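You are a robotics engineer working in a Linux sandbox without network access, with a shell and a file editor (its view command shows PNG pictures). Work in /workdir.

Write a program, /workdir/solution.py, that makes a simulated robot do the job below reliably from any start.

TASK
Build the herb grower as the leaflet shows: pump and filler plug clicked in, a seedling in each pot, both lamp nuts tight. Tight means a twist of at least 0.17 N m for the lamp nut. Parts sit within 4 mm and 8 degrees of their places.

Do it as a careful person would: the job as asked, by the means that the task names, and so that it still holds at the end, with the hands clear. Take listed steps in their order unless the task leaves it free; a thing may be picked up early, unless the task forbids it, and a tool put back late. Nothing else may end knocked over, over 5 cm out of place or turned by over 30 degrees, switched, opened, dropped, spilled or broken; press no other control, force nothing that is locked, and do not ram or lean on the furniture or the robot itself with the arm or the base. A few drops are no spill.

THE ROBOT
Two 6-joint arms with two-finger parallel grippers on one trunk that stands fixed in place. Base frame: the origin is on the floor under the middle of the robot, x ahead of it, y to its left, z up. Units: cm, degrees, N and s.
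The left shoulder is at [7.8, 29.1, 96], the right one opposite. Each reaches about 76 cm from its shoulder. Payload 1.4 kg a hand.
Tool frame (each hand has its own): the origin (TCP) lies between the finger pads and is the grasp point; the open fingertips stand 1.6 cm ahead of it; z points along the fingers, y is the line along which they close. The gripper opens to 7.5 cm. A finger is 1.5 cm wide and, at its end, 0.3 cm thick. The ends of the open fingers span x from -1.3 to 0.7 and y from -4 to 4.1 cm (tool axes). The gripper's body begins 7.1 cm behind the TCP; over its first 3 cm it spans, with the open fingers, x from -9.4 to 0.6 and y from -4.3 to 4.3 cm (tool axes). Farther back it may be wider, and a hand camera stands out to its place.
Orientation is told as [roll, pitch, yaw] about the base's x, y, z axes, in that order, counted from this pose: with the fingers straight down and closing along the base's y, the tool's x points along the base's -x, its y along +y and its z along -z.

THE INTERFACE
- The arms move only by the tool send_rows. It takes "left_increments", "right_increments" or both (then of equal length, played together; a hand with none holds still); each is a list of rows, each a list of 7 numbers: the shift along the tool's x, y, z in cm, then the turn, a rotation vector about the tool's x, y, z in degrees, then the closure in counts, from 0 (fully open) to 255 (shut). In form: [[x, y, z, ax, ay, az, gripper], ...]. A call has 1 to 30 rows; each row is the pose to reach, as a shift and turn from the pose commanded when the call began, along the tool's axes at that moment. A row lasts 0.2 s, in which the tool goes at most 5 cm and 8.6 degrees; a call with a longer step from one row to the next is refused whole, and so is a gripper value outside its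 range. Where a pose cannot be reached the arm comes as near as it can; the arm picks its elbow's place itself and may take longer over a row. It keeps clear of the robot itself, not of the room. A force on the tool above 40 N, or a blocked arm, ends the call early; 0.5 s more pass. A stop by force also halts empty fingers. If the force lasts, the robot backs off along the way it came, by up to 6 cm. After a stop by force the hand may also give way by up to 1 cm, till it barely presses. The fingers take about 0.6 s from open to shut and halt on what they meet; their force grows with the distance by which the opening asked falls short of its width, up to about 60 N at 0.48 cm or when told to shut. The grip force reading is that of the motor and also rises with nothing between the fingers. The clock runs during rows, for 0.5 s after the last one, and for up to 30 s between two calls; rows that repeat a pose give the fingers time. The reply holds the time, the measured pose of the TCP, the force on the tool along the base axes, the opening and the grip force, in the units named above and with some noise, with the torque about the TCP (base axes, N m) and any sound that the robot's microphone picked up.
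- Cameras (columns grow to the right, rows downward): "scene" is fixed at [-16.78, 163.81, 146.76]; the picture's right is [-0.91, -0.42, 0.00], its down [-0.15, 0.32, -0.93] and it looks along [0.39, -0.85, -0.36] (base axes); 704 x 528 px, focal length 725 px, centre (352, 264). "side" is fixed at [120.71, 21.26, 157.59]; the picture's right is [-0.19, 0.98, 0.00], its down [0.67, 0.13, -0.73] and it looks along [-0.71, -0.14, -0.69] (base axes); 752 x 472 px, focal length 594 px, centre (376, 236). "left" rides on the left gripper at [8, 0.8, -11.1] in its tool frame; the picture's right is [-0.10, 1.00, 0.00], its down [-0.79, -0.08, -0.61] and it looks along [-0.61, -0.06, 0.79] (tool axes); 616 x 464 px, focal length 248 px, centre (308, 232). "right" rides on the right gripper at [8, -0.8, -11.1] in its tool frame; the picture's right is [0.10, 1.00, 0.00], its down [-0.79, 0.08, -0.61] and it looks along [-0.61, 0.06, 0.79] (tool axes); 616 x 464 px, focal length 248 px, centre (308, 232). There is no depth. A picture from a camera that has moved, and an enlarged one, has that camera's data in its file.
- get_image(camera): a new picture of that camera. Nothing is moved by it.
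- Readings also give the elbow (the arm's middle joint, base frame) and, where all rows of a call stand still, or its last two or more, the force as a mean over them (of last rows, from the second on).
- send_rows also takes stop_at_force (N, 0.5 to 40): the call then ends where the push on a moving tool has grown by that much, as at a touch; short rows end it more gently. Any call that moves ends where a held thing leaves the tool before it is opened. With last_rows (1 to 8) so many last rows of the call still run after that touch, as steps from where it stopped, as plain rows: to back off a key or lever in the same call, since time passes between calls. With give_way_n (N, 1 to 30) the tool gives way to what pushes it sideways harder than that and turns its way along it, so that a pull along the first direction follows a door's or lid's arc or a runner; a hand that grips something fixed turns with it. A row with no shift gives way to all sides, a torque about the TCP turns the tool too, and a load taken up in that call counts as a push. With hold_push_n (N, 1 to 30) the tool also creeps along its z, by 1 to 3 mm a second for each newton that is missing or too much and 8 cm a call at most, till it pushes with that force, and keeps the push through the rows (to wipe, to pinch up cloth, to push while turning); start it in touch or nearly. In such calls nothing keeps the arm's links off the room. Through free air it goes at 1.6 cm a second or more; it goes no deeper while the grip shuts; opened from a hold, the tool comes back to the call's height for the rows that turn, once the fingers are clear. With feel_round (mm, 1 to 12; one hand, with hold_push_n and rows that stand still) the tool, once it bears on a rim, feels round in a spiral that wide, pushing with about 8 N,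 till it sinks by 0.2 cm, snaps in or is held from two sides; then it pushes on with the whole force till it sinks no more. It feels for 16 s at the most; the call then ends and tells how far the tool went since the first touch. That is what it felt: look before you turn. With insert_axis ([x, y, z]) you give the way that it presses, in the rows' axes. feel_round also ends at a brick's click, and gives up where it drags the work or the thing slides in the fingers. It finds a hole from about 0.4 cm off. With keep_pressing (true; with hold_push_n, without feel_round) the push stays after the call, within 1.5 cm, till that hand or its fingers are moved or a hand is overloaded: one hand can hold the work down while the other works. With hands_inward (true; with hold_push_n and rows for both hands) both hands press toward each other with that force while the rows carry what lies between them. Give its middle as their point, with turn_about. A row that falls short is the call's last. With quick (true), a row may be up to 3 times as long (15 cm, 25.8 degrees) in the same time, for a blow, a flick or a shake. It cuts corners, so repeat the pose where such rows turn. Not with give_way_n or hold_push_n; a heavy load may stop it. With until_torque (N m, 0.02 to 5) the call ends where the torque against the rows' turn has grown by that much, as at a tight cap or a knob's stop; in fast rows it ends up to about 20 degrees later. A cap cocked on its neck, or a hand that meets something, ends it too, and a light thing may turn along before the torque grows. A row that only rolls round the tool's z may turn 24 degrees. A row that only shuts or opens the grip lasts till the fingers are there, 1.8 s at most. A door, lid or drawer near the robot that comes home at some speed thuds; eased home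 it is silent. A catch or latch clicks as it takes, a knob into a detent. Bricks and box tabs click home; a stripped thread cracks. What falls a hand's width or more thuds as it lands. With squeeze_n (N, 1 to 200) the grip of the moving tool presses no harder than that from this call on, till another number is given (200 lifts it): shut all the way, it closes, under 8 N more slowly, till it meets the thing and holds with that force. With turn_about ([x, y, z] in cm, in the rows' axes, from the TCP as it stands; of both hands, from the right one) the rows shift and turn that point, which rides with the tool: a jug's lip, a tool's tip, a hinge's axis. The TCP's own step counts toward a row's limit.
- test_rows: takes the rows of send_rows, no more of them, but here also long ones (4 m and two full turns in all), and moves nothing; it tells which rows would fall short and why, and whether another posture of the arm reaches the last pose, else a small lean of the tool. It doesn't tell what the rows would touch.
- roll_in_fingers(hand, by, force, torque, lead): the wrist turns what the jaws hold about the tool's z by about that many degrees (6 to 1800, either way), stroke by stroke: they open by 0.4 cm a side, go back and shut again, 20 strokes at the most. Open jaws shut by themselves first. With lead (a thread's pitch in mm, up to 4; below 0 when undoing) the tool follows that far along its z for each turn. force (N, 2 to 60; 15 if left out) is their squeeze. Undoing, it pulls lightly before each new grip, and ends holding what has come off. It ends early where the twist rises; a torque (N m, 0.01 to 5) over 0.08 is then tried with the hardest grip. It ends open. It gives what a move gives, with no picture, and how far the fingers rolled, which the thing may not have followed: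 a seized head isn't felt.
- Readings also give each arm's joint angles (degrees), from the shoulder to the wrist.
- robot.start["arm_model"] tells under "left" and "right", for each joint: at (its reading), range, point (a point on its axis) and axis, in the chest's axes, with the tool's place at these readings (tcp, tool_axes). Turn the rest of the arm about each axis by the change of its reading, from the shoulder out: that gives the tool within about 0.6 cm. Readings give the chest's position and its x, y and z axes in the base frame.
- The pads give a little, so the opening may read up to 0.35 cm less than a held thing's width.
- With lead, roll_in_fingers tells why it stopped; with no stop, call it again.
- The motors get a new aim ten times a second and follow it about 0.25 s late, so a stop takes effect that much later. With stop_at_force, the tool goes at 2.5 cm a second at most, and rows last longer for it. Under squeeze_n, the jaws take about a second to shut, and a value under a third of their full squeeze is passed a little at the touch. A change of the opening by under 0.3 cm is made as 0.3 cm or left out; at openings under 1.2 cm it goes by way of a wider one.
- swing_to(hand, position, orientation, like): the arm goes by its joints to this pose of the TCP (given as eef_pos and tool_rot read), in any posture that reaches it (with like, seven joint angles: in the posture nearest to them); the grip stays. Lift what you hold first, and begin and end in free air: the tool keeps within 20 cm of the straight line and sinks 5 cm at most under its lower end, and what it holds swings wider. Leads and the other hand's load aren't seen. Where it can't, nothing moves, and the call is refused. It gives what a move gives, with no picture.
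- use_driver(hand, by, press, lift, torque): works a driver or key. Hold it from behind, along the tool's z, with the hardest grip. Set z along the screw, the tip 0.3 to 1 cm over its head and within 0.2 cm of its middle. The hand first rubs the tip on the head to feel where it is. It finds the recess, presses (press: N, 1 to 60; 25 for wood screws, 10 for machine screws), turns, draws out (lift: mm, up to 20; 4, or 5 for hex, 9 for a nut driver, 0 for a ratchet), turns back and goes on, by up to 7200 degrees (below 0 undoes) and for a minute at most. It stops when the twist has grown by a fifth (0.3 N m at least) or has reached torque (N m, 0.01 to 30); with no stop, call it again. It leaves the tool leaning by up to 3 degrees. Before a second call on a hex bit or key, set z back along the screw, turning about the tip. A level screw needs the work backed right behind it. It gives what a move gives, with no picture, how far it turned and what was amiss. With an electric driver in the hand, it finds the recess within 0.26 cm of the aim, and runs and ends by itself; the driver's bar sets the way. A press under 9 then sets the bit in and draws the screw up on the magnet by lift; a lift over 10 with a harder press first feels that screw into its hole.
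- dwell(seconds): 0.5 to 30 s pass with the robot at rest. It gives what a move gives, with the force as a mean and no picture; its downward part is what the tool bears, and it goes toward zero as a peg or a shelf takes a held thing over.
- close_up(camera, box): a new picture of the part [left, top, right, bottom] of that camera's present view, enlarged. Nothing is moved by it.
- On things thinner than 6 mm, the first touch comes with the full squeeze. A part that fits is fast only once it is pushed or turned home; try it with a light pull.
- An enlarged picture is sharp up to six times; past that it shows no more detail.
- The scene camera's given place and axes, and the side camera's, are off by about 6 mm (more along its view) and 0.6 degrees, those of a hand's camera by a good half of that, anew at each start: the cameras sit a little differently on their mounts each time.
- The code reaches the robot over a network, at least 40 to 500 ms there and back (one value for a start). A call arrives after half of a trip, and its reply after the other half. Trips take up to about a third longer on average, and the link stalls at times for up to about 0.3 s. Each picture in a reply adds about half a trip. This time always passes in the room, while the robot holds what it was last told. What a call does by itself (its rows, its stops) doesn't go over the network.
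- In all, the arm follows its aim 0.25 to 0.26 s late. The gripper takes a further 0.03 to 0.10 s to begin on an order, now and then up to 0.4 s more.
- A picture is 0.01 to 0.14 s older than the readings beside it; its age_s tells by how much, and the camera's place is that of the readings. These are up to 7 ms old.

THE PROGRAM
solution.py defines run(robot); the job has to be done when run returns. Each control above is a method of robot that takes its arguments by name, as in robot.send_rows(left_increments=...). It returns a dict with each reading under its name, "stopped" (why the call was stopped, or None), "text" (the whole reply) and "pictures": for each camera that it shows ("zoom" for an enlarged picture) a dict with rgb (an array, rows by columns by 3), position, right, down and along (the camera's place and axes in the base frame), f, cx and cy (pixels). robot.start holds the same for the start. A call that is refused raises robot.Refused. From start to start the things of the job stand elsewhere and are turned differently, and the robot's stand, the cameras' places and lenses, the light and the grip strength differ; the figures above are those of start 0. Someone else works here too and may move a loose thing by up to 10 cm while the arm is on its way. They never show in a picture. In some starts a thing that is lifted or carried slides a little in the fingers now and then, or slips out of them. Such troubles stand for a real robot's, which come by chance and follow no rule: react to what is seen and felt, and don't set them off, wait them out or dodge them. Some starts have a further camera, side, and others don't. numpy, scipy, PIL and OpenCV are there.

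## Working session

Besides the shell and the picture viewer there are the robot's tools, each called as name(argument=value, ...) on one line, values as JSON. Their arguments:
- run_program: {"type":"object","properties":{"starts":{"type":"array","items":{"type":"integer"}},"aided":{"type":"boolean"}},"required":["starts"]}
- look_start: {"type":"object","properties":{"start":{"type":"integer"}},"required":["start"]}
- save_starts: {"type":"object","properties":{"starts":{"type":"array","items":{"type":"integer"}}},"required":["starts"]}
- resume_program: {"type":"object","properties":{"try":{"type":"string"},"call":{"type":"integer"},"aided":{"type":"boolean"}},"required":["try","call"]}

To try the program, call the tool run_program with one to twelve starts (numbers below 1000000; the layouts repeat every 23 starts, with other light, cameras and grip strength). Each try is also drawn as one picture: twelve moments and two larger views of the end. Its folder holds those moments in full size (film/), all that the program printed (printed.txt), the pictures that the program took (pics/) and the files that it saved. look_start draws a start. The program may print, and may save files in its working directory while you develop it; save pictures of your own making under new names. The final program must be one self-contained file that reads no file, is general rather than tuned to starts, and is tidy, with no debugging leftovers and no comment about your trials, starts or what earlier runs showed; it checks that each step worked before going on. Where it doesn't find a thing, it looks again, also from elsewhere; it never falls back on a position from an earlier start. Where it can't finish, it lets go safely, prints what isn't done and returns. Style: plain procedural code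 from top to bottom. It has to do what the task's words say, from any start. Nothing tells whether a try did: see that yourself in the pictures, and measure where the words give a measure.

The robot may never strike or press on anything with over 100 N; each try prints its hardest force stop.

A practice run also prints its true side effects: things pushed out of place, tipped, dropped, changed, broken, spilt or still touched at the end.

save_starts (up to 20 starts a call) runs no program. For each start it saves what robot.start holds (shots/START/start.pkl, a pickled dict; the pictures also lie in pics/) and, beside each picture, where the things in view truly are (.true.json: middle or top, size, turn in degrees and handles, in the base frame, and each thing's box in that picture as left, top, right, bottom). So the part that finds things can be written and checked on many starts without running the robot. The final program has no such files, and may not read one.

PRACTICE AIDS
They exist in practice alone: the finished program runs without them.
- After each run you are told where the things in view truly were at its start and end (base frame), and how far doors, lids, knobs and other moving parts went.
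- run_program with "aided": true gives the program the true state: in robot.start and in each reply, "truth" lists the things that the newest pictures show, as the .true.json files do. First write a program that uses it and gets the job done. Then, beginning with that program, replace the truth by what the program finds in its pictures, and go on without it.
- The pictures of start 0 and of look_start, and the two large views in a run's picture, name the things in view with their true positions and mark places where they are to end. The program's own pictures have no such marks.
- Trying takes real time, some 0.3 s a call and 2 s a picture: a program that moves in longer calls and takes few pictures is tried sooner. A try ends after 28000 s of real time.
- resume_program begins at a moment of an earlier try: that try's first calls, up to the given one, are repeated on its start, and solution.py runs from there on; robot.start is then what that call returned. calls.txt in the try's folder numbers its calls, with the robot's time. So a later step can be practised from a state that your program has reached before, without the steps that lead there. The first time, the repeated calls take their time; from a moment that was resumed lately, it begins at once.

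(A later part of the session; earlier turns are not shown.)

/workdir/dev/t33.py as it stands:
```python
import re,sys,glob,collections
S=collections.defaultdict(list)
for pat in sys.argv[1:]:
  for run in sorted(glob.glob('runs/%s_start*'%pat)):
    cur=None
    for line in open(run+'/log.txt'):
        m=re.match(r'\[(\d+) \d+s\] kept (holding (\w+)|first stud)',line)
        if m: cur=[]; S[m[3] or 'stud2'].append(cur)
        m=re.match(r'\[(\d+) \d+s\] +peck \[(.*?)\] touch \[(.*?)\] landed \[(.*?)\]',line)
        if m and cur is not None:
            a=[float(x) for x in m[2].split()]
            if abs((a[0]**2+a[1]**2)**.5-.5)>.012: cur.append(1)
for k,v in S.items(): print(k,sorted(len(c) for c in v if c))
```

```bash
cd /workdir && for s in 22 24 25 26 29 36 38 39 40 41 44; do echo "== $s"; grep -E "^FINAL|BAD BAR" runs/050_start$s/log.txt | cut -c1-700; done; python dev/t33.py 050
```

```text
== 22
[572 959s] BAD BAR
FINAL plug [-0.1 -0.1  8.7] 0 | pot [-10.6  -0.3   5.3] 0 | pot [ 5.2 -0.1  5.3] 0 | pot [-5.3 -0.1  5.3] 0 | pot [10.5  0.   5.3] 0 | tank [0. 0. 3.] 0 | bar [ 0.1  0.  18.2] 0 | nut [15.2  0.1 19.3] 0 | post [-15.2  -0.1  11. ] 0 | post [15.2  0.1 11. ] 0 | deck [-0.1 -0.1  6.8] 0 | seedling [-10.6  -0.4   6.9] 0 | seedling [-5.3 -0.2  6.9] 0 | seedling [ 5.2 -0.1  6.9] 0 | seedling [10.5  0.   6.9] 0 | pump [0. 0. 3.] 0 |
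== 24
FINAL plug [ 0.1 -0.1  8.7] 0 | pot [10.6 -0.1  5.3] 0 | pot [ 5.4 -0.1  5.3] 0 | pot [-5.2 -0.1  5.3] 0 | pot [-10.4  -0.1   5.3] 0 | tank [0. 0. 3.] 0 | bar [ 0.   0.  18.2] 0 | nut [15.2  0.  19.3] 0 | post [15.2  0.  11. ] 0 | post [-15.2   0.   11. ] 0 | deck [ 0.1 -0.1  6.8] 0 | seedling [ 5.5 -0.2  6.9] 0 | seedling [-5.2 -0.2  6.9] 0 | seedling [-10.3  -0.1   6.9] 0 | seedling [10.6  0.   6.9] 0 | pump [0. 0. 3.] 0 |
== 25
FINAL plug [0.1 0.  8.7] 0 | pot [-5.1 -0.1  5.3] 0 | pot [10.7  0.   5.3] 0 | pot [5.3 0.  5.3] 0 | pot [-10.5   0.1   5.3] 0 | tank [0. 0. 3.] 0 | bar [ 0.1  0.  18.2] 0 | nut [15.2  0.  19.3] 0 | post [15.2  0.  11. ] 0 | post [-15.2   0.   11. ] 0 | deck [0.1 0.  6.8] 0 | seedling [-5.1 -0.1  6.9] 0 | seedling [10.7  0.   6.9] 0 | seedling [5.4 0.  6.9] 0 | seedling [-10.4   0.2   6.9] 0 | pump [0. 0. 3.] 0 |
== 26
FINAL plug [ 0.1 -0.1  8.7] 0 | pot [ 5.3 -0.1  5.3] 0 | pot [-5.1 -0.1  5.3] 0 | pot [10.7  0.   5.3] 0 | pot [-10.6   0.    5.3] 0 | tank [0. 0. 3.] 0 | bar [-0.1 -0.1 18.2] 0 | nut [15.2  0.  19.3] 0 | post [15.2  0.  11. ] 0 | post [-15.2   0.   11. ] 0 | deck [ 0.1 -0.1  6.8] 0 | seedling [-5.2 -0.2  6.9] 0 | seedling [10.8  0.   6.9] 0 | seedling [5.2 0.  6.9] 0 | seedling [-10.6   0.    6.9] 0 | pump [0. 0. 3.] 0 |
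== 29
[536 898s] BAD BAR
FINAL plug [0.  0.  8.7] 0 | pot [-10.6  -0.1   5.3] 0 | pot [-5.2 -0.   5.3] 0 | pot [5.1 0.1 5.3] 0 | pot [10.6  0.1  5.3] 0 | tank [0. 0. 3.] 0 | bar [-0.1  0.  18.2] 0 | nut [-15.2  -0.1  19.3] 0 | post [-15.2  -0.1  11. ] 0 | post [15.2  0.1 11. ] 0 | deck [0.  0.  6.8] 0 | seedling [-10.6  -0.    6.9] 0 | seedling [-5.2  0.1  6.9] 0 | seedling [5.1 0.1 6.9] 0 | seedling [10.6  0.1  6.9] 0 | pump [0. 0. 3.] 0 |
== 36
[524 969s] BAD BAR
FINAL plug [ 0.  -0.1  8.7] 0 | pot [ 5.3 -0.2  5.3] 0 | pot [10.6 -0.1  5.3] 0 | pot [-5.2 -0.1  5.3] 0 | pot [-10.6   0.    5.3] 0 | tank [0. 0. 3.] 0 | bar [ 0.1  0.  18.2] 0 | nut [-15.2   0.   19.3] 0 | post [15.2  0.  11. ] 0 | post [-15.2   0.   11. ] 0 | deck [ 0.  -0.1  6.8] 0 | seedling [ 5.4 -0.2  6.9] 0 | seedling [10.6 -0.1  6.9] 0 | seedling [-5.1 -0.1  6.9] 0 | seedling [-10.7   0.    6.9] 0 | pump [0. 0. 3.] 0 |
== 38
[528 971s] BAD BAR
FINAL plug [ 0.1 -0.1  8.7] 0 | pot [10.7 -0.1  5.3] 0 | pot [ 5.3 -0.1  5.3] 0 | pot [-5.1 -0.1  5.3] 0 | pot [-10.4  -0.1   5.3] 0 | tank [0. 0. 3.] 0 | bar [-0.1  0.  18.2] 0 | nut [15.2  0.  19.3] 0 | post [15.2  0.  11. ] 0 | post [-15.2   0.   11. ] 0 | deck [ 0.1 -0.1  6.8] 0 | seedling [-5.  -0.1  6.9] 0 | seedling [-10.5  -0.1   6.9] 0 | seedling [10.7  0.   6.9] 0 | seedling [5.4 0.  6.9] 0 | pump [0. 0. 3.] 0 |
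== 39
FINAL plug [0.1 0.  8.7] 0 | pot [10.7 -0.1  5.3] 0 | pot [-5.1 -0.1  5.3] 0 | pot [-10.6  -0.1   5.3] 0 | pot [5.2 0.  5.3] 0 | tank [0. 0. 3.] 0 | bar [ 0.1  0.  18.2] 0 | nut [15.2  0.  19.3] 0 | post [15.2  0.  11. ] 0 | post [-15.2   0.   11. ] 0 | deck [0.1 0.  6.8] 0 | seedling [10.6 -0.2  6.9] 0 | seedling [-5.  -0.1  6.9] 0 | seedling [-10.7  -0.1   6.9] 0 | seedling [5.2 0.1 6.9] 0 | pump [0. 0. 3.] 0 |
== 40
[550 1202s] BAD BAR
FINAL plug [ 0.1 -0.1  8.7] 0 | pot [ 5.3 -0.1  5.3] 0 | pot [-5.  -0.1  5.3] 0 | pot [-10.4  -0.1   5.3] 0 | pot [10.8  0.   5.3] 0 | tank [0. 0. 3.] 0 | bar [ 0.   0.  18.2] 0 | nut [15.2  0.  19.3] 0 | post [15.2  0.  11. ] 0 | post [-15.2   0.   11. ] 0 | deck [ 0.1 -0.1  6.8] 0 | seedling [ 5.4 -0.2  6.9] 0 | seedling [10.8  0.   6.9] 0 | seedling [-5.   0.   6.9] 0 | seedling [-10.4   0.1   6.9] 0 | pump [0. 0. 3.] 0 |
== 41
[511 910s] BAD BAR
FINAL plug [ 0.1 -0.1  8.7] 0 | pot [ 5.3 -0.1  5.3] 0 | pot [10.8  0.   5.3] 0 | pot [-5.   0.   5.3] 0 | pot [-10.5   0.    5.3] 0 | tank [0. 0. 3.] 0 | bar [ 0.1  0.  18.2] 0 | nut [-15.2   0.1  19.3] 0 | post [15.2 -0.1 11. ] 0 | post [-15.2   0.1  11. ] 0 | deck [ 0.1 -0.1  6.8] 0 | seedling [ 5.3 -0.2  6.9] 0 | seedling [-5.  -0.1  6.9] 0 | seedling [10.8  0.1  6.9] 0 | seedling [-10.5   0.1   6.9] 0 | pump [0. 0. 3.] 0 |
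== 44
[521 1014s] BAD BAR
FINAL plug [-0.1  0.   8.7] 0 | pot [10.5  0.   5.3] 0 | pot [5.1 0.  5.3] 0 | pot [-5.2  0.1  5.3] 0 | pot [-10.7   0.2   5.3] 0 | tank [0. 0. 3.] 0 | bar [-0.1  0.1 18.2] 0 | nut [15.2  0.  19.3] 0 | post [15.2  0.  11. ] 0 | post [-15.2   0.   11. ] 0 | deck [-0.1  0.   6.8] 0 | seedling [10.5 -0.1  6.9] 0 | seedling [4.9 0.  6.9] 0 | seedling [-5.1  0.1  6.9] 0 | seedling [-10.8   0.3   6.9] 0 | pump [0. 0. 3.] 0 |
pump [1, 1, 1, 1, 1, 2, 2, 3, 4, 4, 5, 6]
deck [1, 1, 1, 1, 1, 1, 1, 2, 4, 4, 4, 4]
plug [1, 1, 1, 1, 1, 1, 1, 1, 1, 1, 3, 7]
pot []
seedling []
post [1, 1, 1, 1, 1, 1, 1, 1, 1, 1, 1, 1, 1, 1, 1, 1, 2, 2, 2, 2, 3, 3, 3, 5]
bar [1, 1, 1, 1, 1, 1, 1, 1, 1, 1, 1, 1, 1, 1, 1, 1, 1, 1, 1, 1, 2, 2, 3]
stud2 [1, 1, 1, 1, 1, 1, 1, 1, 1, 1, 2, 2, 2, 20]
nut [1, 1, 1, 1, 1, 1, 1, 1, 1, 1, 1, 2, 2, 2, 2, 2, 3, 3, 3, 3, 8, 11]
```

```bash
cd /workdir && cat src/plan.py
```

```text
# ---------------------------------------------------------------- keeping clear of things

CHANCE = np.random.default_rng(0)


def world_of(bodies, other_arm):
    return dict(bodies=bodies, skin=np.vstack([apply(body["T"], body["shape"]["skin"]) for body in bodies]), other=other_arm)


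def world_for(hand, *but):
    """What an arm has to keep clear of: the scene and the other arm, less its own load and some bodies."""
    bodies = [body for body in JOB["scene"] if all(body is not other for other in (ARMS[hand]["load"], *but))]
    return world_of(bodies, robot_bodies(other_of(hand)))


def other_of(hand):
    return HANDS[hand == "left"]


def carried_by(hand):
    return ARMS[hand]["load"] and (ARMS[hand]["load"], ARMS[hand]["grasp"])


def room_of(movers, world, most=2.5):
    """The least distance from some bodies to a world, told up to `most`."""
    points = np.vstack([apply(body["T"], body["shape"]["skin"]) for body in movers])
    near = world["skin"][np.all((world["skin"] > points.min(0) - most) & (world["skin"] < points.max(0) + most), axis=1)]
    least = clearances(points, world["bodies"], most).min()
    return min(least, clearances(near, movers, most).min()) if len(near) and least > 0 else least


def room_at(hand, q, width, world, carried=None, most=2.5):
    """How clear of a world an arm is, with a body and its place in the tool's frame if it carries one.

    The fingers, whose shape and place are known best, may come nearer than the rest."""
    arm = arm_bodies(hand, q, width)
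    load = [dict(carried[0], T=arm[0]["T"] @ carried[1])] if carried else []
    least = most
    for movers, grace in ((arm[:1] + load, 0), (arm[1:3], JOB["grace"]), (arm[5:], -0.5), (arm[4:5], -0.5)):
        least = min(least, room_of(movers, world, least - grace) + grace)
        if least < 0.4:
            return least
    points = np.vstack([apply(body["T"], body["shape"]["skin"][::3]) for body in arm + load])
    return clearances(points, world["other"], least + 5).min() - 5


def raised(q, by):
    return np.clip(q + [0, -by, 0, 0.7 * by, 0, 0], np.minimum(q, JOINT_LOW + 8), np.maximum(q, JOINT_HIGH - 8))


def route(hand, goal, width):
    """A clear path of joint angles from where an arm is to a goal, where its fingers are to have a width, or None.

    Branches are grown from both ends till they meet."""
    arm, world = ARMS[hand], world_for(hand)
    ends, widths = [arm["true"], goal], [arm["width"], width]
    places = np.array([chain(hand, q)[0][:3, 3] for q in ends])
    rooms = np.array([room_at(hand, *end, world, carried_by(hand)) for end in zip(ends, widths)])

    def clear(q):
        distances = np.linalg.norm(places - chain(hand, q)[0][:3, 3], axis=1)
        needed = min(2.0, *(np.minimum(rooms, 0.7 * rooms) - 0.1 + 0.15 * distances))
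        return room_at(hand, q, widths[distances.argmin()], world, carried_by(hand)) > needed

    def free(a, b):
        return all(map(clear, CHANCE.permutation(by_joints(hand, a, b, 1.5, 5))))
    trees = [[[end]] for end in ends]
    for count in range(1, 700):
        tree, other = trees[count % 2], trees[1 - count % 2]
        if count < 8:
            branch = [tree[0][0], raised(tree[0][0], (0, 6, 14, 26)[count // 2])]
        else:
            stem, spread = tree[CHANCE.integers(len(tree), size=2).max()], CHANCE.uniform(2, 14)
            q = raised(stem[-1], spread) + CHANCE.normal(0, spread, 6) * [0.6, 0.6, 1, 1, 1.5, 2]
            branch = stem + [np.clip(q, np.minimum(stem[-1], JOINT_LOW + 12), np.maximum(stem[-1], JOINT_HIGH - 12))]
        if free(*branch[-2:]):
            tree.append(branch)
            for rest in sorted(other, key=lambda rest: np.linalg.norm(rest[-1] - branch[-1]))[:4]:
                if free(branch[-1], rest[-1]):
                    return shortened(hand, (branch + rest[::-1])[::1 - 2 * (count % 2)], free)
    return None


def shortened(hand, stops, free):
    """The path through some joint angles, leaving out those that it can freely do without."""
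    path = []
    while len(stops) > 1:
        skip = next(i for i in range(len(stops) - 1, 0, -1) if i == 1 or free(stops[0], stops[i]))
        path, stops = path + by_joints(hand, stops[0], stops[skip]) + [stops[skip]], stops[skip:]
    return path


def path_through(hand, poses):
    path = [reach(hand, T, 0.5) for T in poses]
    if any(q is None for q in path):
        raise Trouble("a pose is out of the %s arm's reach" % hand)
    return path


def strain(q):
    """A cost for joints that are near the ends of their ranges, endless beyond them."""
    spare = leeway(q)
    return np.where(spare.min(-1) > 3, (ramp(spare, np.array([10, 10, 30, 15, 15, 15]), 0) ** 2).sum(-1) * 4, np.inf)


def viewpoints(hand, point, distance, toward):
    """Joint angles from which a hand's camera has a free view of a point, from as near a direction as may be."""
    arm, world = ARMS[hand], world_for(hand)
    turns = np.array([tool_turn(*angles) for angles in
                      itertools.product(range(-180, 180, 15), range(-40, 61, 10), (-30, -15, 0, 15, 30))])
    poses = np.tile(np.eye(4), (len(turns), 1, 1))
    sight = turns @ unit([-0.3, 0, 1])
    poses[:, :3, :3], poses[:, :3, 3] = turns, point - distance * sight - turns @ arm["mount"][:3, 3]
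    q = joints_for(hand, poses)
    cost = strain(q) + 8 * sight @ unit(toward) + np.abs(np.nan_to_num(q) - arm["true"]).max(1) / 150
    for i in np.argsort(cost)[:min(150, np.isfinite(cost).sum())]:
        free = cast(point - distance * sight[i], sight[i:i + 1], world["bodies"] + world["other"])[0][0] > distance - 3.5
        if free and reach(hand, poses[i]) is not None and room_at(hand, q[i], arm["width"], world, carried_by(hand)) > 2:
            yield q[i]


def go(hand, goal, width=None):
    """Take an arm to some joint angles by a clear way. The fingers are given any new width half way there, in free air."""
    path = route(hand, goal, width or ARMS[hand]["width"])
    if path is None:
        dump_route(hand, goal)  # DEV
        raise Trouble("no clear way for the %s arm" % hand)
    if width:
        half = len(path) // 2
        follow(hand, path[:half])
        path, ARMS[hand]["counts"] = path[half:], counts_for(width)
    travel(hand, path)


def travel(hand, path):
    """Follow a path through free air, after which the tool has to stand near its command."""
    arm = ARMS[hand]
    arm["lead"] = np.zeros(6)
    follow(hand, path)
    if max(np.divide(gap(arm["command"], arm["read"]), (0.7, 2))) > 1:
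        say('resync', gap(arm["command"], arm["read"]))  # DEV
        anchor(hand)


def park(hand):
    """Take an arm up and to its own side."""
    if abs(ARMS[hand]["true"] - parked(hand)).max() > 5:
        go(hand, parked(hand))


def parked(hand):
    return ARMS[hand].get("post", np.array([35 * SIDE[hand], -15, 100, 60, 0, 0]))


def face_tank(hand):
    """Choose the wrist angles with which a parked arm watches the tank."""
    def cost(q):
        C = chain(hand, q)[0] @ ARMS[hand]["mount"]
        return angle(C[:3, :3] @ [0, -0.5, 1], middle_of(*of_kind("tank")) + 8 * UP - C[:3, 3]) + 0.3 * abs(q[4]) + 0.1 * abs(q[3] - 60)
    wrists = itertools.product(range(0, 81, 8), range(-64, 65, 8), range(-100, 101, 10))
    ARMS[hand]["post"] = min((np.r_[parked(hand)[:3], wrist] for wrist in wrists), key=cost)


def nearer_hand(point):
    return HANDS[int(point[1] < 0)]


def aim(hand, point, distance, toward=UP):
    """Bring a hand's camera to where it sees a point. Tells whether that could be done."""
    for q in itertools.islice(viewpoints(hand, point, distance, toward), 3):
        path = route(hand, q, ARMS[hand]["width"])
        if path:
            travel(hand, path)
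            return True
    return False


# ---------------------------------------------------------------- choosing grasps and the way to a seat

# For each part: its width where it is gripped, the squeeze, the turn about its axis that changes nothing, the depth to
# which it goes into its seat, and the grips: place along its length, height of the fingertips on it and a cost.
WIDTHS = dict(pump=2.78, deck=2.98, plug=2.9, pot=4.58, seedling=2.98, post=1.38, bar=3.8, nut=2.36)
SQUEEZES = dict(pump=200, deck=200, plug=200, pot=10, seedling=1, post=200, bar=200, nut=200)
SYMMETRY = dict(pump=15, deck=180, plug=15, pot=15, seedling=15, post=90, bar=180, nut=15)
DEPTHS = dict(pump=0.6, deck=0.7, plug=0.6, pot=3.2, seedling=4.0, post=3.15, bar=2.2, nut=0.9)
GRIPS = dict(pump=((0, 1.35, 0),), deck=((0, 1.3, 0),), plug=((0, 1.05, 0),), pot=((0, 3.1, 0),), seedling=((0, 3.7, 0),),
             post=((0, 12.5, 0), (0, 10, 0), (0, 7, 1), (0, 3.5, 2)), nut=((0, 0.2, 0), (-0.45, 0.2, 5), (0.45, 0.2, 5)),
             bar=tuple((x, 0.2, x * x / 12) for x in (0, -3, 3, -6, 6, -9, 9, -13, 13)))
FALLS = dict(pot=0.5, seedling=1.25)
TOPS = dict(pump=3.95, plug=1.8)
PAD = 0.9
TIP = np.array([(-0.7, 0, 0.65), (0.4, 0, 0.65), (0.7, 0, -0.1), (-1.25, 0, -0.1)])


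def grasps_of(kind):
    """Tool poses in a part's frame that hold it, and their costs."""
    headings = range(0, 180, 15) if kind == "deck" else (0,)
    tilts = range(-60, 61, 5) if kind in ("deck", "bar") else range(-135, 136, 5)
    grasps, costs = [], []
    for (x, tips, cost), heading, tilt in itertools.product(GRIPS[kind], headings, tilts):
        R = tool_turn(heading, tilt)
        if kind == "post":
            x = np.sign(tilt) * (0.42 - (np.sign(tilt) * TIP @ R[0]).max())
        grasps.append(pose([x, 0, tips - (TIP @ R[2]).min()], R) @ pose([0, 0, -PAD]))
        costs.append(cost)
    return np.array(grasps), np.array(costs)


def spins_of(kind):
    return np.array([pose(R=turn([0, 0, a])) for a in range(0, 360, SYMMETRY[kind])])


def awkwardness(hand, tools):
    """A cost for tool poses that are strained, tilted or far off; endless where out of reach or in the table."""
    lowest = np.min([tools[..., 2, :] @ np.r_[corner, 1] for corner in PALM_CORNERS], axis=0)
    far = ramp(np.linalg.norm(tools[..., :2, 3] - ARM_BASE[hand][:2], axis=-1), 45, 80)
    return np.where(lowest > JOB["table"] + 0.5, strain(joints_for(hand, tools)) + 5 * far + 3 * (1 + tools[..., 2, 2]), np.inf)


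def over(hand, T, rise):
    """The tool pose from which to come down on a pose: straight above it, or drawn in where that is out of reach."""
    inward = unit((ARM_BASE[hand] - T[:3, 3]) * [1, 1, 0])
    poses = (shifted(T, rise * (UP + slant * inward)) for slant in (0, 0.15, 0.3))
    return next((above for above in poses if reach(hand, above) is not None), None)


def hover(hand, T, rise, width=None):
    """Bring a hand over a pose, by a clear way."""
    above = over(hand, T, rise)
    if above is None:
        raise Trouble("a pose is out of the %s arm's reach" % hand)
    go(hand, joints_for(hand, above), width)


def crowding(hand, T, rise, width, world):
    """A cost for how near the hand comes to things on its way down to a pose; endless where it can't get there."""
    above = over(hand, T, rise)
    rooms = []
    for share in (0, 1, 0.15, 0.35, 0.55, 0.78):
        q = None if above is None else reach(hand, between(T, above, share), 2)
        rooms.append(0 if q is None else room_at(hand, q, width, world, most=1.3 + (share == 1)))
        if rooms[-1] < 0.5 + 0.3 * (share == 1):
            return np.inf
    return 6 * (1.3 - min(rooms[1:])) + 2 * (1.3 - rooms[0]) + 3 * (2.3 - rooms[1])


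def free_rests(body, count=200):
    """Poses in which a part could be put down for a while, on the mat or the table, well clear of edges and all else."""
    kind, mat = body["kind"], of_kind("mat")[0]
    rests = []
    tilts = [tilt for tilt in RESTS[kind] if tilt not in (45, 180)]
    for _ in range(60 * count):
        place = apply(mat["T"], CHANCE.uniform(-1, 1, 3) * [58, 22, 0] + JOB["table"] * UP)
        floor = "mat" if clearances(place[None], [mat])[0] < 0 else "table"
        T = resting(kind, *place[:2], JOB[floor], CHANCE.choice(tilts + tilts[-1:]), CHANCE.uniform(0, 360))["T"]
        points = apply(T, body["shape"]["skin"])
        rim = cv2.convexHull(np.float32([apply(one["T"], one["shape"]["points"])[:, :2] for one in of_kind(floor)]))
        if all(cv2.pointPolygonTest(rim, point[:2], True) > (1 if floor == "mat" else 4) for point in points[::3]) and \
                clearances(points, [one for one in JOB["scene"] if one is not body and one["kind"] not in ("table", floor)], 1.6).min() > 1.5:
            rests.append(T)
            if len(rests) == count:
                break
    return rests


def plan_moves(body, seat, rests, start=None):
    """The cheapest way to get a part to its seat, by way of any of the rests, as (hand, tool pose, next rest) for the
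    first move, with the cost of them all. The next rest is None if it goes straight there. Gives None if there is no way."""
    kind = body["kind"]
    grasps, costs = grasps_of(kind)
    stations = np.array([body["T"] if start is None else start, shifted(seat, FALLS.get(kind, 0) * UP)] + rests)
    tools = stations[:, None, None] @ spins_of(kind) @ grasps[:, None]
    table = np.stack([awkwardness(hand, tools) for hand in HANDS], 1) + costs[:, None]
    for h, hand in enumerate(HANDS):
        table[1, h] += 10 * JOB["tries"][hand] + 30 * ramp(leeway(joints_for(hand, tools[1]))[..., 2], 24, 8)
    if kind == "nut" and seat[2, 3] > JOB["table"] + 10:
        table[1, :, grasps[:, 2, :3] @ tool_turn(0, 45)[2] < 0.99] = np.inf
    tools = np.broadcast_to(tools[:, None], (*table.shape, 4, 4))
    checked, feared, worlds = np.zeros(table.shape, bool), 0, {}
    for count in range(3000):
        if count % 20 == 0:
            feared += 0.5
            table[~checked] += 0.5
            best = table.min(3).reshape(len(stations), -1)
        totals, trail = np.r_[0, np.full(len(stations) - 1, np.inf)], []
        for _ in range(4):
            holding = totals[:, None] + best
            arriving = holding.min(0) + best + 12
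            totals = arriving.min(1)
            trail.append((totals[1], holding.argmin(0), arriving.argmin(1)))
        moves = int(np.argmin([total for total, _, _ in trail]))
        if np.isinf(trail[moves][0]):
            return None
        used, station = [], 1
        for _, sources, holds in trail[moves::-1]:
            used += [(station, holds[station]), (sources[holds[station]], holds[station])]
            station = used[-1][0]
        entries = [(n, *divmod(hold, len(grasps))) for n, hold in used]
        entries = [(*entry, table[entry].argmin()) for entry in entries]
        doubtful = sorted(entry for entry in entries if not checked[entry])
        if not doubtful:
            if start is None and rests: print('   plan',kind,round(trail[moves][0],1),checked.sum(),*['\n      %s %s %s tilt %d th %d c%.1f %s'%(HANDS[e[1]][0],e[0],stations[e[0]][:3,3],angle(stations[e[0]][:3,2],UP),np.degrees(np.arctan2(-grasps[e[2]][2,0],-grasps[e[2]][2,2])),table[e],joints_for(HANDS[e[1]],tools[e]).round()) for e in entries[::-1]])  # DEV
            return HANDS[entries[-1][1]], tools[entries[-1]], stations[entries[-2][0]] if moves else None, trail[moves][0]
        n, h, k, _ = entry = doubtful[0]
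        if (n, h) not in worlds:
            worlds[n, h] = world_with(HANDS[h], body, stations[n])
        table[entry] += crowding(HANDS[h], tools[entry], rise_of(kind, n == 1), opening_for(kind, n == 1), worlds[n, h]) - feared
        checked[entry], best[n, h * len(grasps) + k] = True, table[n, h, k].min()
    return None


def rise_of(kind, seated):
    return (6.5 if kind == "pump" else DEPTHS[kind] + 2) if seated else 5


def opening_for(kind, seated):
    return WIDTHS[kind] + (0.8 if seated else 1.5)


def world_with(hand, body, T):
    """The world as it would be with a part elsewhere and the other arm parked."""
    bodies = [dict(other, T=T) if other is body else other for other in JOB["scene"]]
    return world_of(bodies, arm_bodies(other_of(hand), parked(other_of(hand)), 7.5))
```

```bash
cd /workdir && awk -F'[][ ]' '$2>=560 && $2<=680' runs/050_start39/log.txt | grep -v -E "home|turned|fingers" | cut -c1-230 | head -90
```

```text
[561 974s]  peck [ 0. -0.] touch [ 0.   -0.04 -1.3 ] landed [-0.27 -0.23 -2.08] [-2.5 -1.3 -0.3]
[561 974s] kept first stud
[565 978s]   slip? held 0.95 best 0.00 (0.13030215046523552, 0.5627213371423962)
[565 978s]   refit bar n563 m1.00 w1.00 err [-0.05 -0.07 -0.04] tilt 8.8/9 | post n183 m0.92 w0.57 err [-0.01 -0.07  0.  ] tilt 0.0/0 |
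[567 983s]  peck [-0. -0.] touch [-0.17  0.21 -0.08] landed [ 0.02  0.11 -1.02] [3.8 1.8 1.7]
[569 983s]   slip? held 0.93 best 0.00 (0.09005555551975274, 0.5736636210045287)
[569 983s]   refit bar n863 m0.95 w0.98 err [ 0.05 -0.05 -0.13] tilt 8.7/9 | post n70 m0.99 w0.58 err [-0.1  -0.12 -0.01] tilt 0.1/1 |
[569 983s] threaded [-1.77 -0.15]
[571 990s]  peck [-0.05  0.1 ] touch [-0.06 -0.17 -1.19] landed [-0.31 -0.2  -2.25] [-6.2 -3.2 -1.5]
[573 990s]   slip? held 0.92 best 0.00 (0.3016692291252204, 1.7726077323028475)
[573 990s]   refit bar n850 m0.93 w0.98 err [ 0.03 -0.11 -0.1 ] tilt 7.4/8 | post n64 m0.88 w0.22 err [ 0.22 -0.05 -0.01] tilt 0.1/2 |
[573 990s] TROUBLE the post isn't where it was
[573 990s] kept STEP
[577 996s]   refit tank n175 m0.89 w0.82 err [ 0.05 -0.    0.03] tilt 0.0/0 |
[577 996s] WATCH tank 175 0.89 0.82 | deck 495 0.79 0.87 | plug 86 0.98 0.90 | pot 100 0.95 0.90 | pot 62 0.87 0.83 | pot 94 0.96 0.92 | pump 0 0.00 0.00 | seedling 50 0.88 0.75 | seedling 23 0.79 0.39 | seedling 29 0.87 0.49 | se
[577 996s] kept holding bar
[578 1000s] resync (1.1479491207484713, 1.9543193276238255)
[581 1001s]   slip? held 0.98 best 0.00 (0.3434394456460481, 1.8036789196813054)
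[581 1001s]   refit bar n857 m1.00 w0.99 err [ 0.06 -0.05 -0.14] tilt 6.4/7 | tank n165 m0.80 w0.75 err [ 0.08 -0.07  0.02] tilt 0.0/0 |
[584 1006s]   slip? held 0.96 best 0.00 (0.313297735924879, 1.7815990688680452)
[584 1006s]   refit bar n472 m0.99 w0.91 err [-0.05 -0.09 -0.01] tilt 7.9/8 | post n73 m0.91 w0.79 err [0.14 0.05 0.  ] tilt 0.0/1 |
[586 1012s]  peck [ 0. -0.] touch [-0.22 -0.18 -0.98] landed [-0.31 -0.08 -2.02] [-2.9 -1.1 -1.3]
[586 1012s] kept first stud
[590 1015s]   slip? held 0.97 best 0.00 (0.2462435107480457, 1.7312394774436872)
[590 1015s]   refit bar n556 m0.77 w0.67 err [-0.1   0.01 -0.03] tilt 7.7/8 | post n145 m0.81 w0.15 err [-0.07 -0.05  0.  ] tilt 0.0/0 |
[590 1015s] TROUBLE the post isn't where it was
[590 1015s] kept STEP
[594 1020s]   refit tank n176 m0.88 w0.83 err [ 0.03 -0.05  0.  ] tilt 0.0/0 |
[594 1020s] WATCH tank 176 0.88 0.83 | deck 473 0.83 0.96 | plug 74 0.93 0.91 | pot 74 0.84 0.62 | pot 55 0.88 0.58 | pot 78 0.92 0.79 | pump 0 0.00 0.00 | seedling 42 0.84 0.67 | seedling 23 0.79 0.46 | seedling 40 0.85 0.50 | se
[595 1030s] resync (1.0311190886167119, 2.290077843091824)
[597 1031s]   slip? held 0.96 best 0.00 (0.21112147740054477, 1.4766300360078084)
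[597 1031s]   refit bar n407 m1.00 w0.99 err [ 0.07 -0.03  0.01] tilt 4.1/4 |
[605 1040s]   refit bar n484 m1.00 w0.98 err [-0.02  0.05 -0.07] tilt 0.1/0 |
[605 1040s] take bar right 51.99 [ 60.98 -32.05  74.73] tilt 0 tool [ 0.76 -0.12 -0.64] rest False
[608 1042s]   refit bar n413 m1.00 w0.97 err [ 0.01 -0.   -0.07] tilt 0.2/0 |
[615 1051s] kept holding bar
[616 1057s] resync (0.8648364787796776, 1.9080237801924718)
[619 1058s]   slip? held 0.98 best 0.00 (0.0, 0.0)
[619 1058s]   refit bar n848 m0.99 w0.98 err [ 0.01 -0.08 -0.04] tilt 6.6/7 | tank n170 m0.78 w0.79 err [ 0.11 -0.08  0.01] tilt 0.0/0 |
[622 1064s]   slip? held 0.96 best 0.00 (0.08372238176388344, 0.1994861377474579)
[622 1064s]   refit bar n468 m0.99 w0.93 err [ 0.04 -0.1   0.02] tilt 7.6/8 | post n21 m0.95 w0.66 err [ 0.09 -0.09 -0.  ] tilt 0.0/1 |
[624 1069s]  peck [-0. -0.] touch [-0.22 -0.11 -1.23] landed [-0.23 -0.04 -2.03] [-2.5 -0.6  0.5]
[624 1069s] kept first stud
[628 1072s]   slip? held 0.97 best 0.00 (0.10989296447801523, 0.3009987625002484)
[628 1072s]   refit bar n522 m1.00 w1.00 err [-0.09 -0.05  0.01] tilt 8.4/9 | post n171 m0.95 w0.58 err [0.02 0.01 0.  ] tilt 0.0/0 |
[630 1078s]  peck [ 0. -0.] touch [-0.07 -0.06 -1.1 ] landed [-0.15 -0.14 -2.13] [1.2 0.7 1.2]
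[632 1078s]   slip? held 0.93 best 0.00 (0.09231720022002432, 0.4296490392415809)
[632 1078s]   refit bar n819 m0.94 w0.98 err [ 0.04 -0.03 -0.06] tilt 7.6/8 | post n68 m0.99 w0.58 err [ 0.05 -0.02  0.  ] tilt 0.0/1 |
[632 1078s] threaded [-1.91 -2.11]
[633 1082s] down [-0.07 -0.25  0.33 -0.32  0.39 -0.27] [-1.8 -1.7 -1.3]
[638 1086s]   refit bar n844 m1.00 w0.99 err [ 0.03 -0.07 -0.01] tilt 0.1/0 | tank n175 m0.89 w0.82 err [ 0.05 -0.05  0.02] tilt 0.0/0 |
[638 1086s] seat bar [0.18 0.02 0.05] [-0.03 -0.06 -0.08]
[638 1086s] kept STEP
[640 1086s]   refit tank n173 m0.88 w0.82 err [ 0.07 -0.02  0.04] tilt 0.0/0 |
[640 1086s] WATCH tank 173 0.88 0.82 | deck 314 0.73 0.87 | bar 838 1.00 0.99 | plug 45 0.98 0.58 | pot 56 0.89 0.56 | pot 58 0.83 0.56 | pot 60 0.92 0.54 | pump 0 0.00 0.00 | seedling 30 0.84 0.45 | seedling 22 0.78 0.39 | seedli
[640 1086s] take nut left 21.23 [38.42 -3.12 75.45] tilt 0 tool [ 0.48 -0.43 -0.77] rest False
[644 1106s]   refit nut n242 m0.40 w0.46 err [-3.45 12.64 -0.05] tilt 0.0/0 |
[650 1114s] kept holding nut
[653 1120s]   slip? held 0.35 best 0.52 (0.628268215401333, 29.441986728641265)
[653 1120s]   refit nut n219 m0.53 w0.62 err [10.08 48.33 21.46] tilt 29.6/0 | post n98 m0.98 w0.86 err [ 0.06 -0.01 -0.05] tilt 0.0/0 |
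[653 1120s] TROUBLE the nut can't be put there as it is held
[653 1120s] kept STEP
[657 1125s]   refit tank n248 m0.64 w0.66 err [ 0.05 -0.12 -0.  ] tilt 0.0/0 |
[657 1125s] WATCH tank 248 0.64 0.66 | deck 304 0.97 0.87 | bar 721 0.99 0.98 | plug 43 0.91 0.79 | pot 34 0.91 0.78 | pot 32 0.94 0.76 | pot 19 0.90 0.74 | pump 0 0.00 0.00 | seedling 13 0.71 0.77 | seedling 17 0.89 0.71 | seedli
[657 1125s] kept holding nut
[657 1125s] TROUBLE the nut can't be put there as it is held
[657 1125s] kept STEP
[660 1129s]   refit tank n250 m0.62 w0.69 err [ 0.05 -0.12 -0.  ] tilt 0.0/0 |
[660 1129s] WATCH tank 250 0.62 0.69 | deck 301 0.97 0.88 | bar 718 0.99 0.98 | plug 43 0.91 0.79 | pot 36 0.92 0.79 | pot 32 0.88 0.70 | pot 20 0.90 0.80 | pump 0 0.00 0.00 | seedling 14 0.80 0.78 | seedling 17 0.83 0.71 | seedli
[662 1135s]   slip? held 0.48 best 0.62 (0.44114703098302893, 39.2960637014481)
[662 1135s]   refit nut n209 m0.66 w0.69 err [ 1.51 53.27  4.86] tilt 38.8/0 |
[664 1139s]   slip? held 0.58 best 0.66 (0.21545726164680332, 16.013677553615974)
[664 1139s]   refit nut n192 m0.71 w0.54 err [ 1.77 53.34  5.  ] tilt 16.2/0 |
[667 1152s]   slip? held 0.65 best 0.66 (0.08100327163559486, 0.632081708141958)
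[667 1152s]   refit nut n201 m0.70 w0.56 err [-0.43 29.24  5.07] tilt 0.5/0 |
[672 1158s]   refit nut n287 m0.80 w0.56 err [ 0.53 29.35 -0.04] tilt 0.1/0 |
[672 1158s] take nut left 41.43 [42.53 13.75 75.46] tilt 0 tool [ 0.55  0.33 -0.77] rest False
[675 1173s]   refit nut n242 m0.78 w0.52 err [ 0.46 29.3  -0.04] tilt 0.5/0 |
```

```bash
cd /workdir && awk -F'[][ ]' '$2>=670 && $2<=705' runs/050_start40/log.txt | cut -c1-230 | head -50; echo; awk -F'[][ ]' '$2>=776 && $2<=795' runs/050_start41/log.txt | cut -c1-230 | head -40
```

```text
[670 1483s]    fingers 3.71 0.1 [-3.02 -0.7  -1.02]
[672 1483s]   refit nut n271 m0.87 w0.74 err [ 0.47 58.   19.26] tilt 0.1/31 |
[672 1483s] nut height [0.01 0.03 0.18] centre [51.97 22.7  93.94]
[675 1495s] turned 1540 [ 0.06  0.14 -0.09  0.21  0.29 -0.15] [-4.1 -0.9  0.9] [0.03 0.01 0.05] 2.42
[677 1502s] turned 1680 [ 0.08  0.12  0.03  0.12  0.27 -0.15] [-3.8 -0.6  0.1] [0.09 0.06 0.07] 2.42
[679 1510s] turned 1820 [ 0.04  0.1   0.03  0.03  0.17 -0.1 ] [-6.  -0.8  0.2] [ 0.01 -0.01  0.06] 2.38
[681 1518s] turned 1960 [-0.09  0.12  0.07  0.09  0.36  0.09] [-5.1 -1.1 -0.2] [ 0.09 -0.08  0.05] 2.34
[683 1526s] turned 2100 [ 0.05 -0.05 -0.04  0.05  0.08 -0.44] [-1.8  0.5 -0.3] [ 0.01 -0.01  0.06] 2.42
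[684 1528s]    fingers 3.74 0.1 [-1.46 -0.16 -0.2 ]
[686 1528s]   refit nut n266 m0.96 w0.95 err [ 0.42 57.92 19.11] tilt 0.1/31 |
[686 1528s] nut height [ 0.01  0.02 -0.02] centre [51.92 22.62 93.74]
[690 1541s] TROUBLE stopped in row 10 (left hand): the held thing left the tool; the commanded pose is now the measured one
[690 1541s] kept STEP
[693 1543s]   refit tank n223 m0.57 w0.70 err [ 0.01 -0.13  0.09] tilt 0.1/0 |
[693 1543s] WATCH tank 223 0.57 0.70 | deck 506 0.86 0.86 | plug 75 0.86 0.87 | nut 151 0.80 0.89 | pot 64 0.77 0.65 | pot 53 0.83 0.81 | pot 65 0.82 0.80 | pot 59 0.80 0.89 | seedling 29 0.80 0.61 | seedling 36 0.70 0.64 | seedli
[693 1543s] arc left 425 280 [ 0.71  0.   -0.71]
[697 1552s]   refit nut n264 m0.96 w0.95 err [ 0.39 57.91 19.06] tilt 0.1/31 |
[697 1552s] nut height [ 0.01  0.03 -0.  ] centre [51.89 22.61 93.73]
[700 1562s] turned 145 [ 0.03 -0.18  0.21 -0.74  0.19 -0.65] [-3.8 -1.   1.4] [0.01 0.04 0.15] 2.46
[702 1570s] turned 290 [-0.03 -0.02  0.17 -0.6  -0.   -0.54] [ 0.1 -1.6  1.4] [ 0.03 -0.01  0.2 ] 2.46
[704 1574s]    fingers 2.26 56.5 [-0.45  0.35  0.12]
[705 1575s]    fingers 2.26 56.5 [-0.58 -0.18  0.4 ]

[776 1472s]   twist 15.0 [-0.1  -0.06  0.14] [1.2 0.1 0.5] [-0.48 -0.76  0.26 -2.85  3.82  7.14]
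[777 1473s]   twist 17.5 [-0.24 -0.08  0.09] [3.8 2.  1.5] [-0.61 -0.69  0.25 -2.78  3.65  7.4 ]
[778 1474s]   twist 20.0 [-0.12 -0.19  0.19] [ 0.7 -0.3  0.3] [-0.59 -0.67  0.27 -2.58  3.89  7.74]
[779 1474s]   twist 22.5 [-0.28 -0.13  0.06] [2.1 1.  1. ] [-0.62 -0.61  0.32 -2.53  3.94  7.44]
[780 1475s]   twist 25.0 [-0.27 -0.15  0.13] [1.8 1.4 1.3] [-0.67 -0.57  0.31 -2.36  3.87  7.84]
[783 1483s] TROUBLE stopped in row 10 (right hand): the held thing left the tool; the commanded pose is now the measured one
[783 1483s] kept STEP
[785 1483s]   refit tank n271 m0.72 w0.62 err [-0.15 -0.07 -0.1 ] tilt 0.2/0 |
[785 1483s] WATCH tank 271 0.72 0.62 | deck 304 0.96 0.86 | plug 44 0.98 0.73 | nut 54 0.91 0.80 | nut 79 0.94 0.95 | pot 44 0.98 0.72 | pot 51 0.96 0.69 | pot 52 0.89 0.69 | pot 42 0.95 0.74 | pump 0 0.00 0.00 | seedling 20 0.90 
[785 1483s] arc right 455 325 [ 0.77  0.   -0.64]
[789 1490s]   refit nut n288 m0.95 w0.95 err [ -0.17 -30.47  -0.14] tilt 0.3/0 |
[789 1490s] nut height [-0.04  0.05 -0.03] centre [51.93 -2.77 93.49]
[792 1498s] turned 130 [ 0.25 -0.22  0.17 -0.19 -0.65 -0.64] [-3.8 -4.5  1.4] [0.03 0.01 0.03] 2.38
[794 1506s] turned 260 [-0.11  0.    0.24 -0.41  0.03 -0.16] [-3.4 -6.  -0.8] [-0.01  0.    0.06] 2.38
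```

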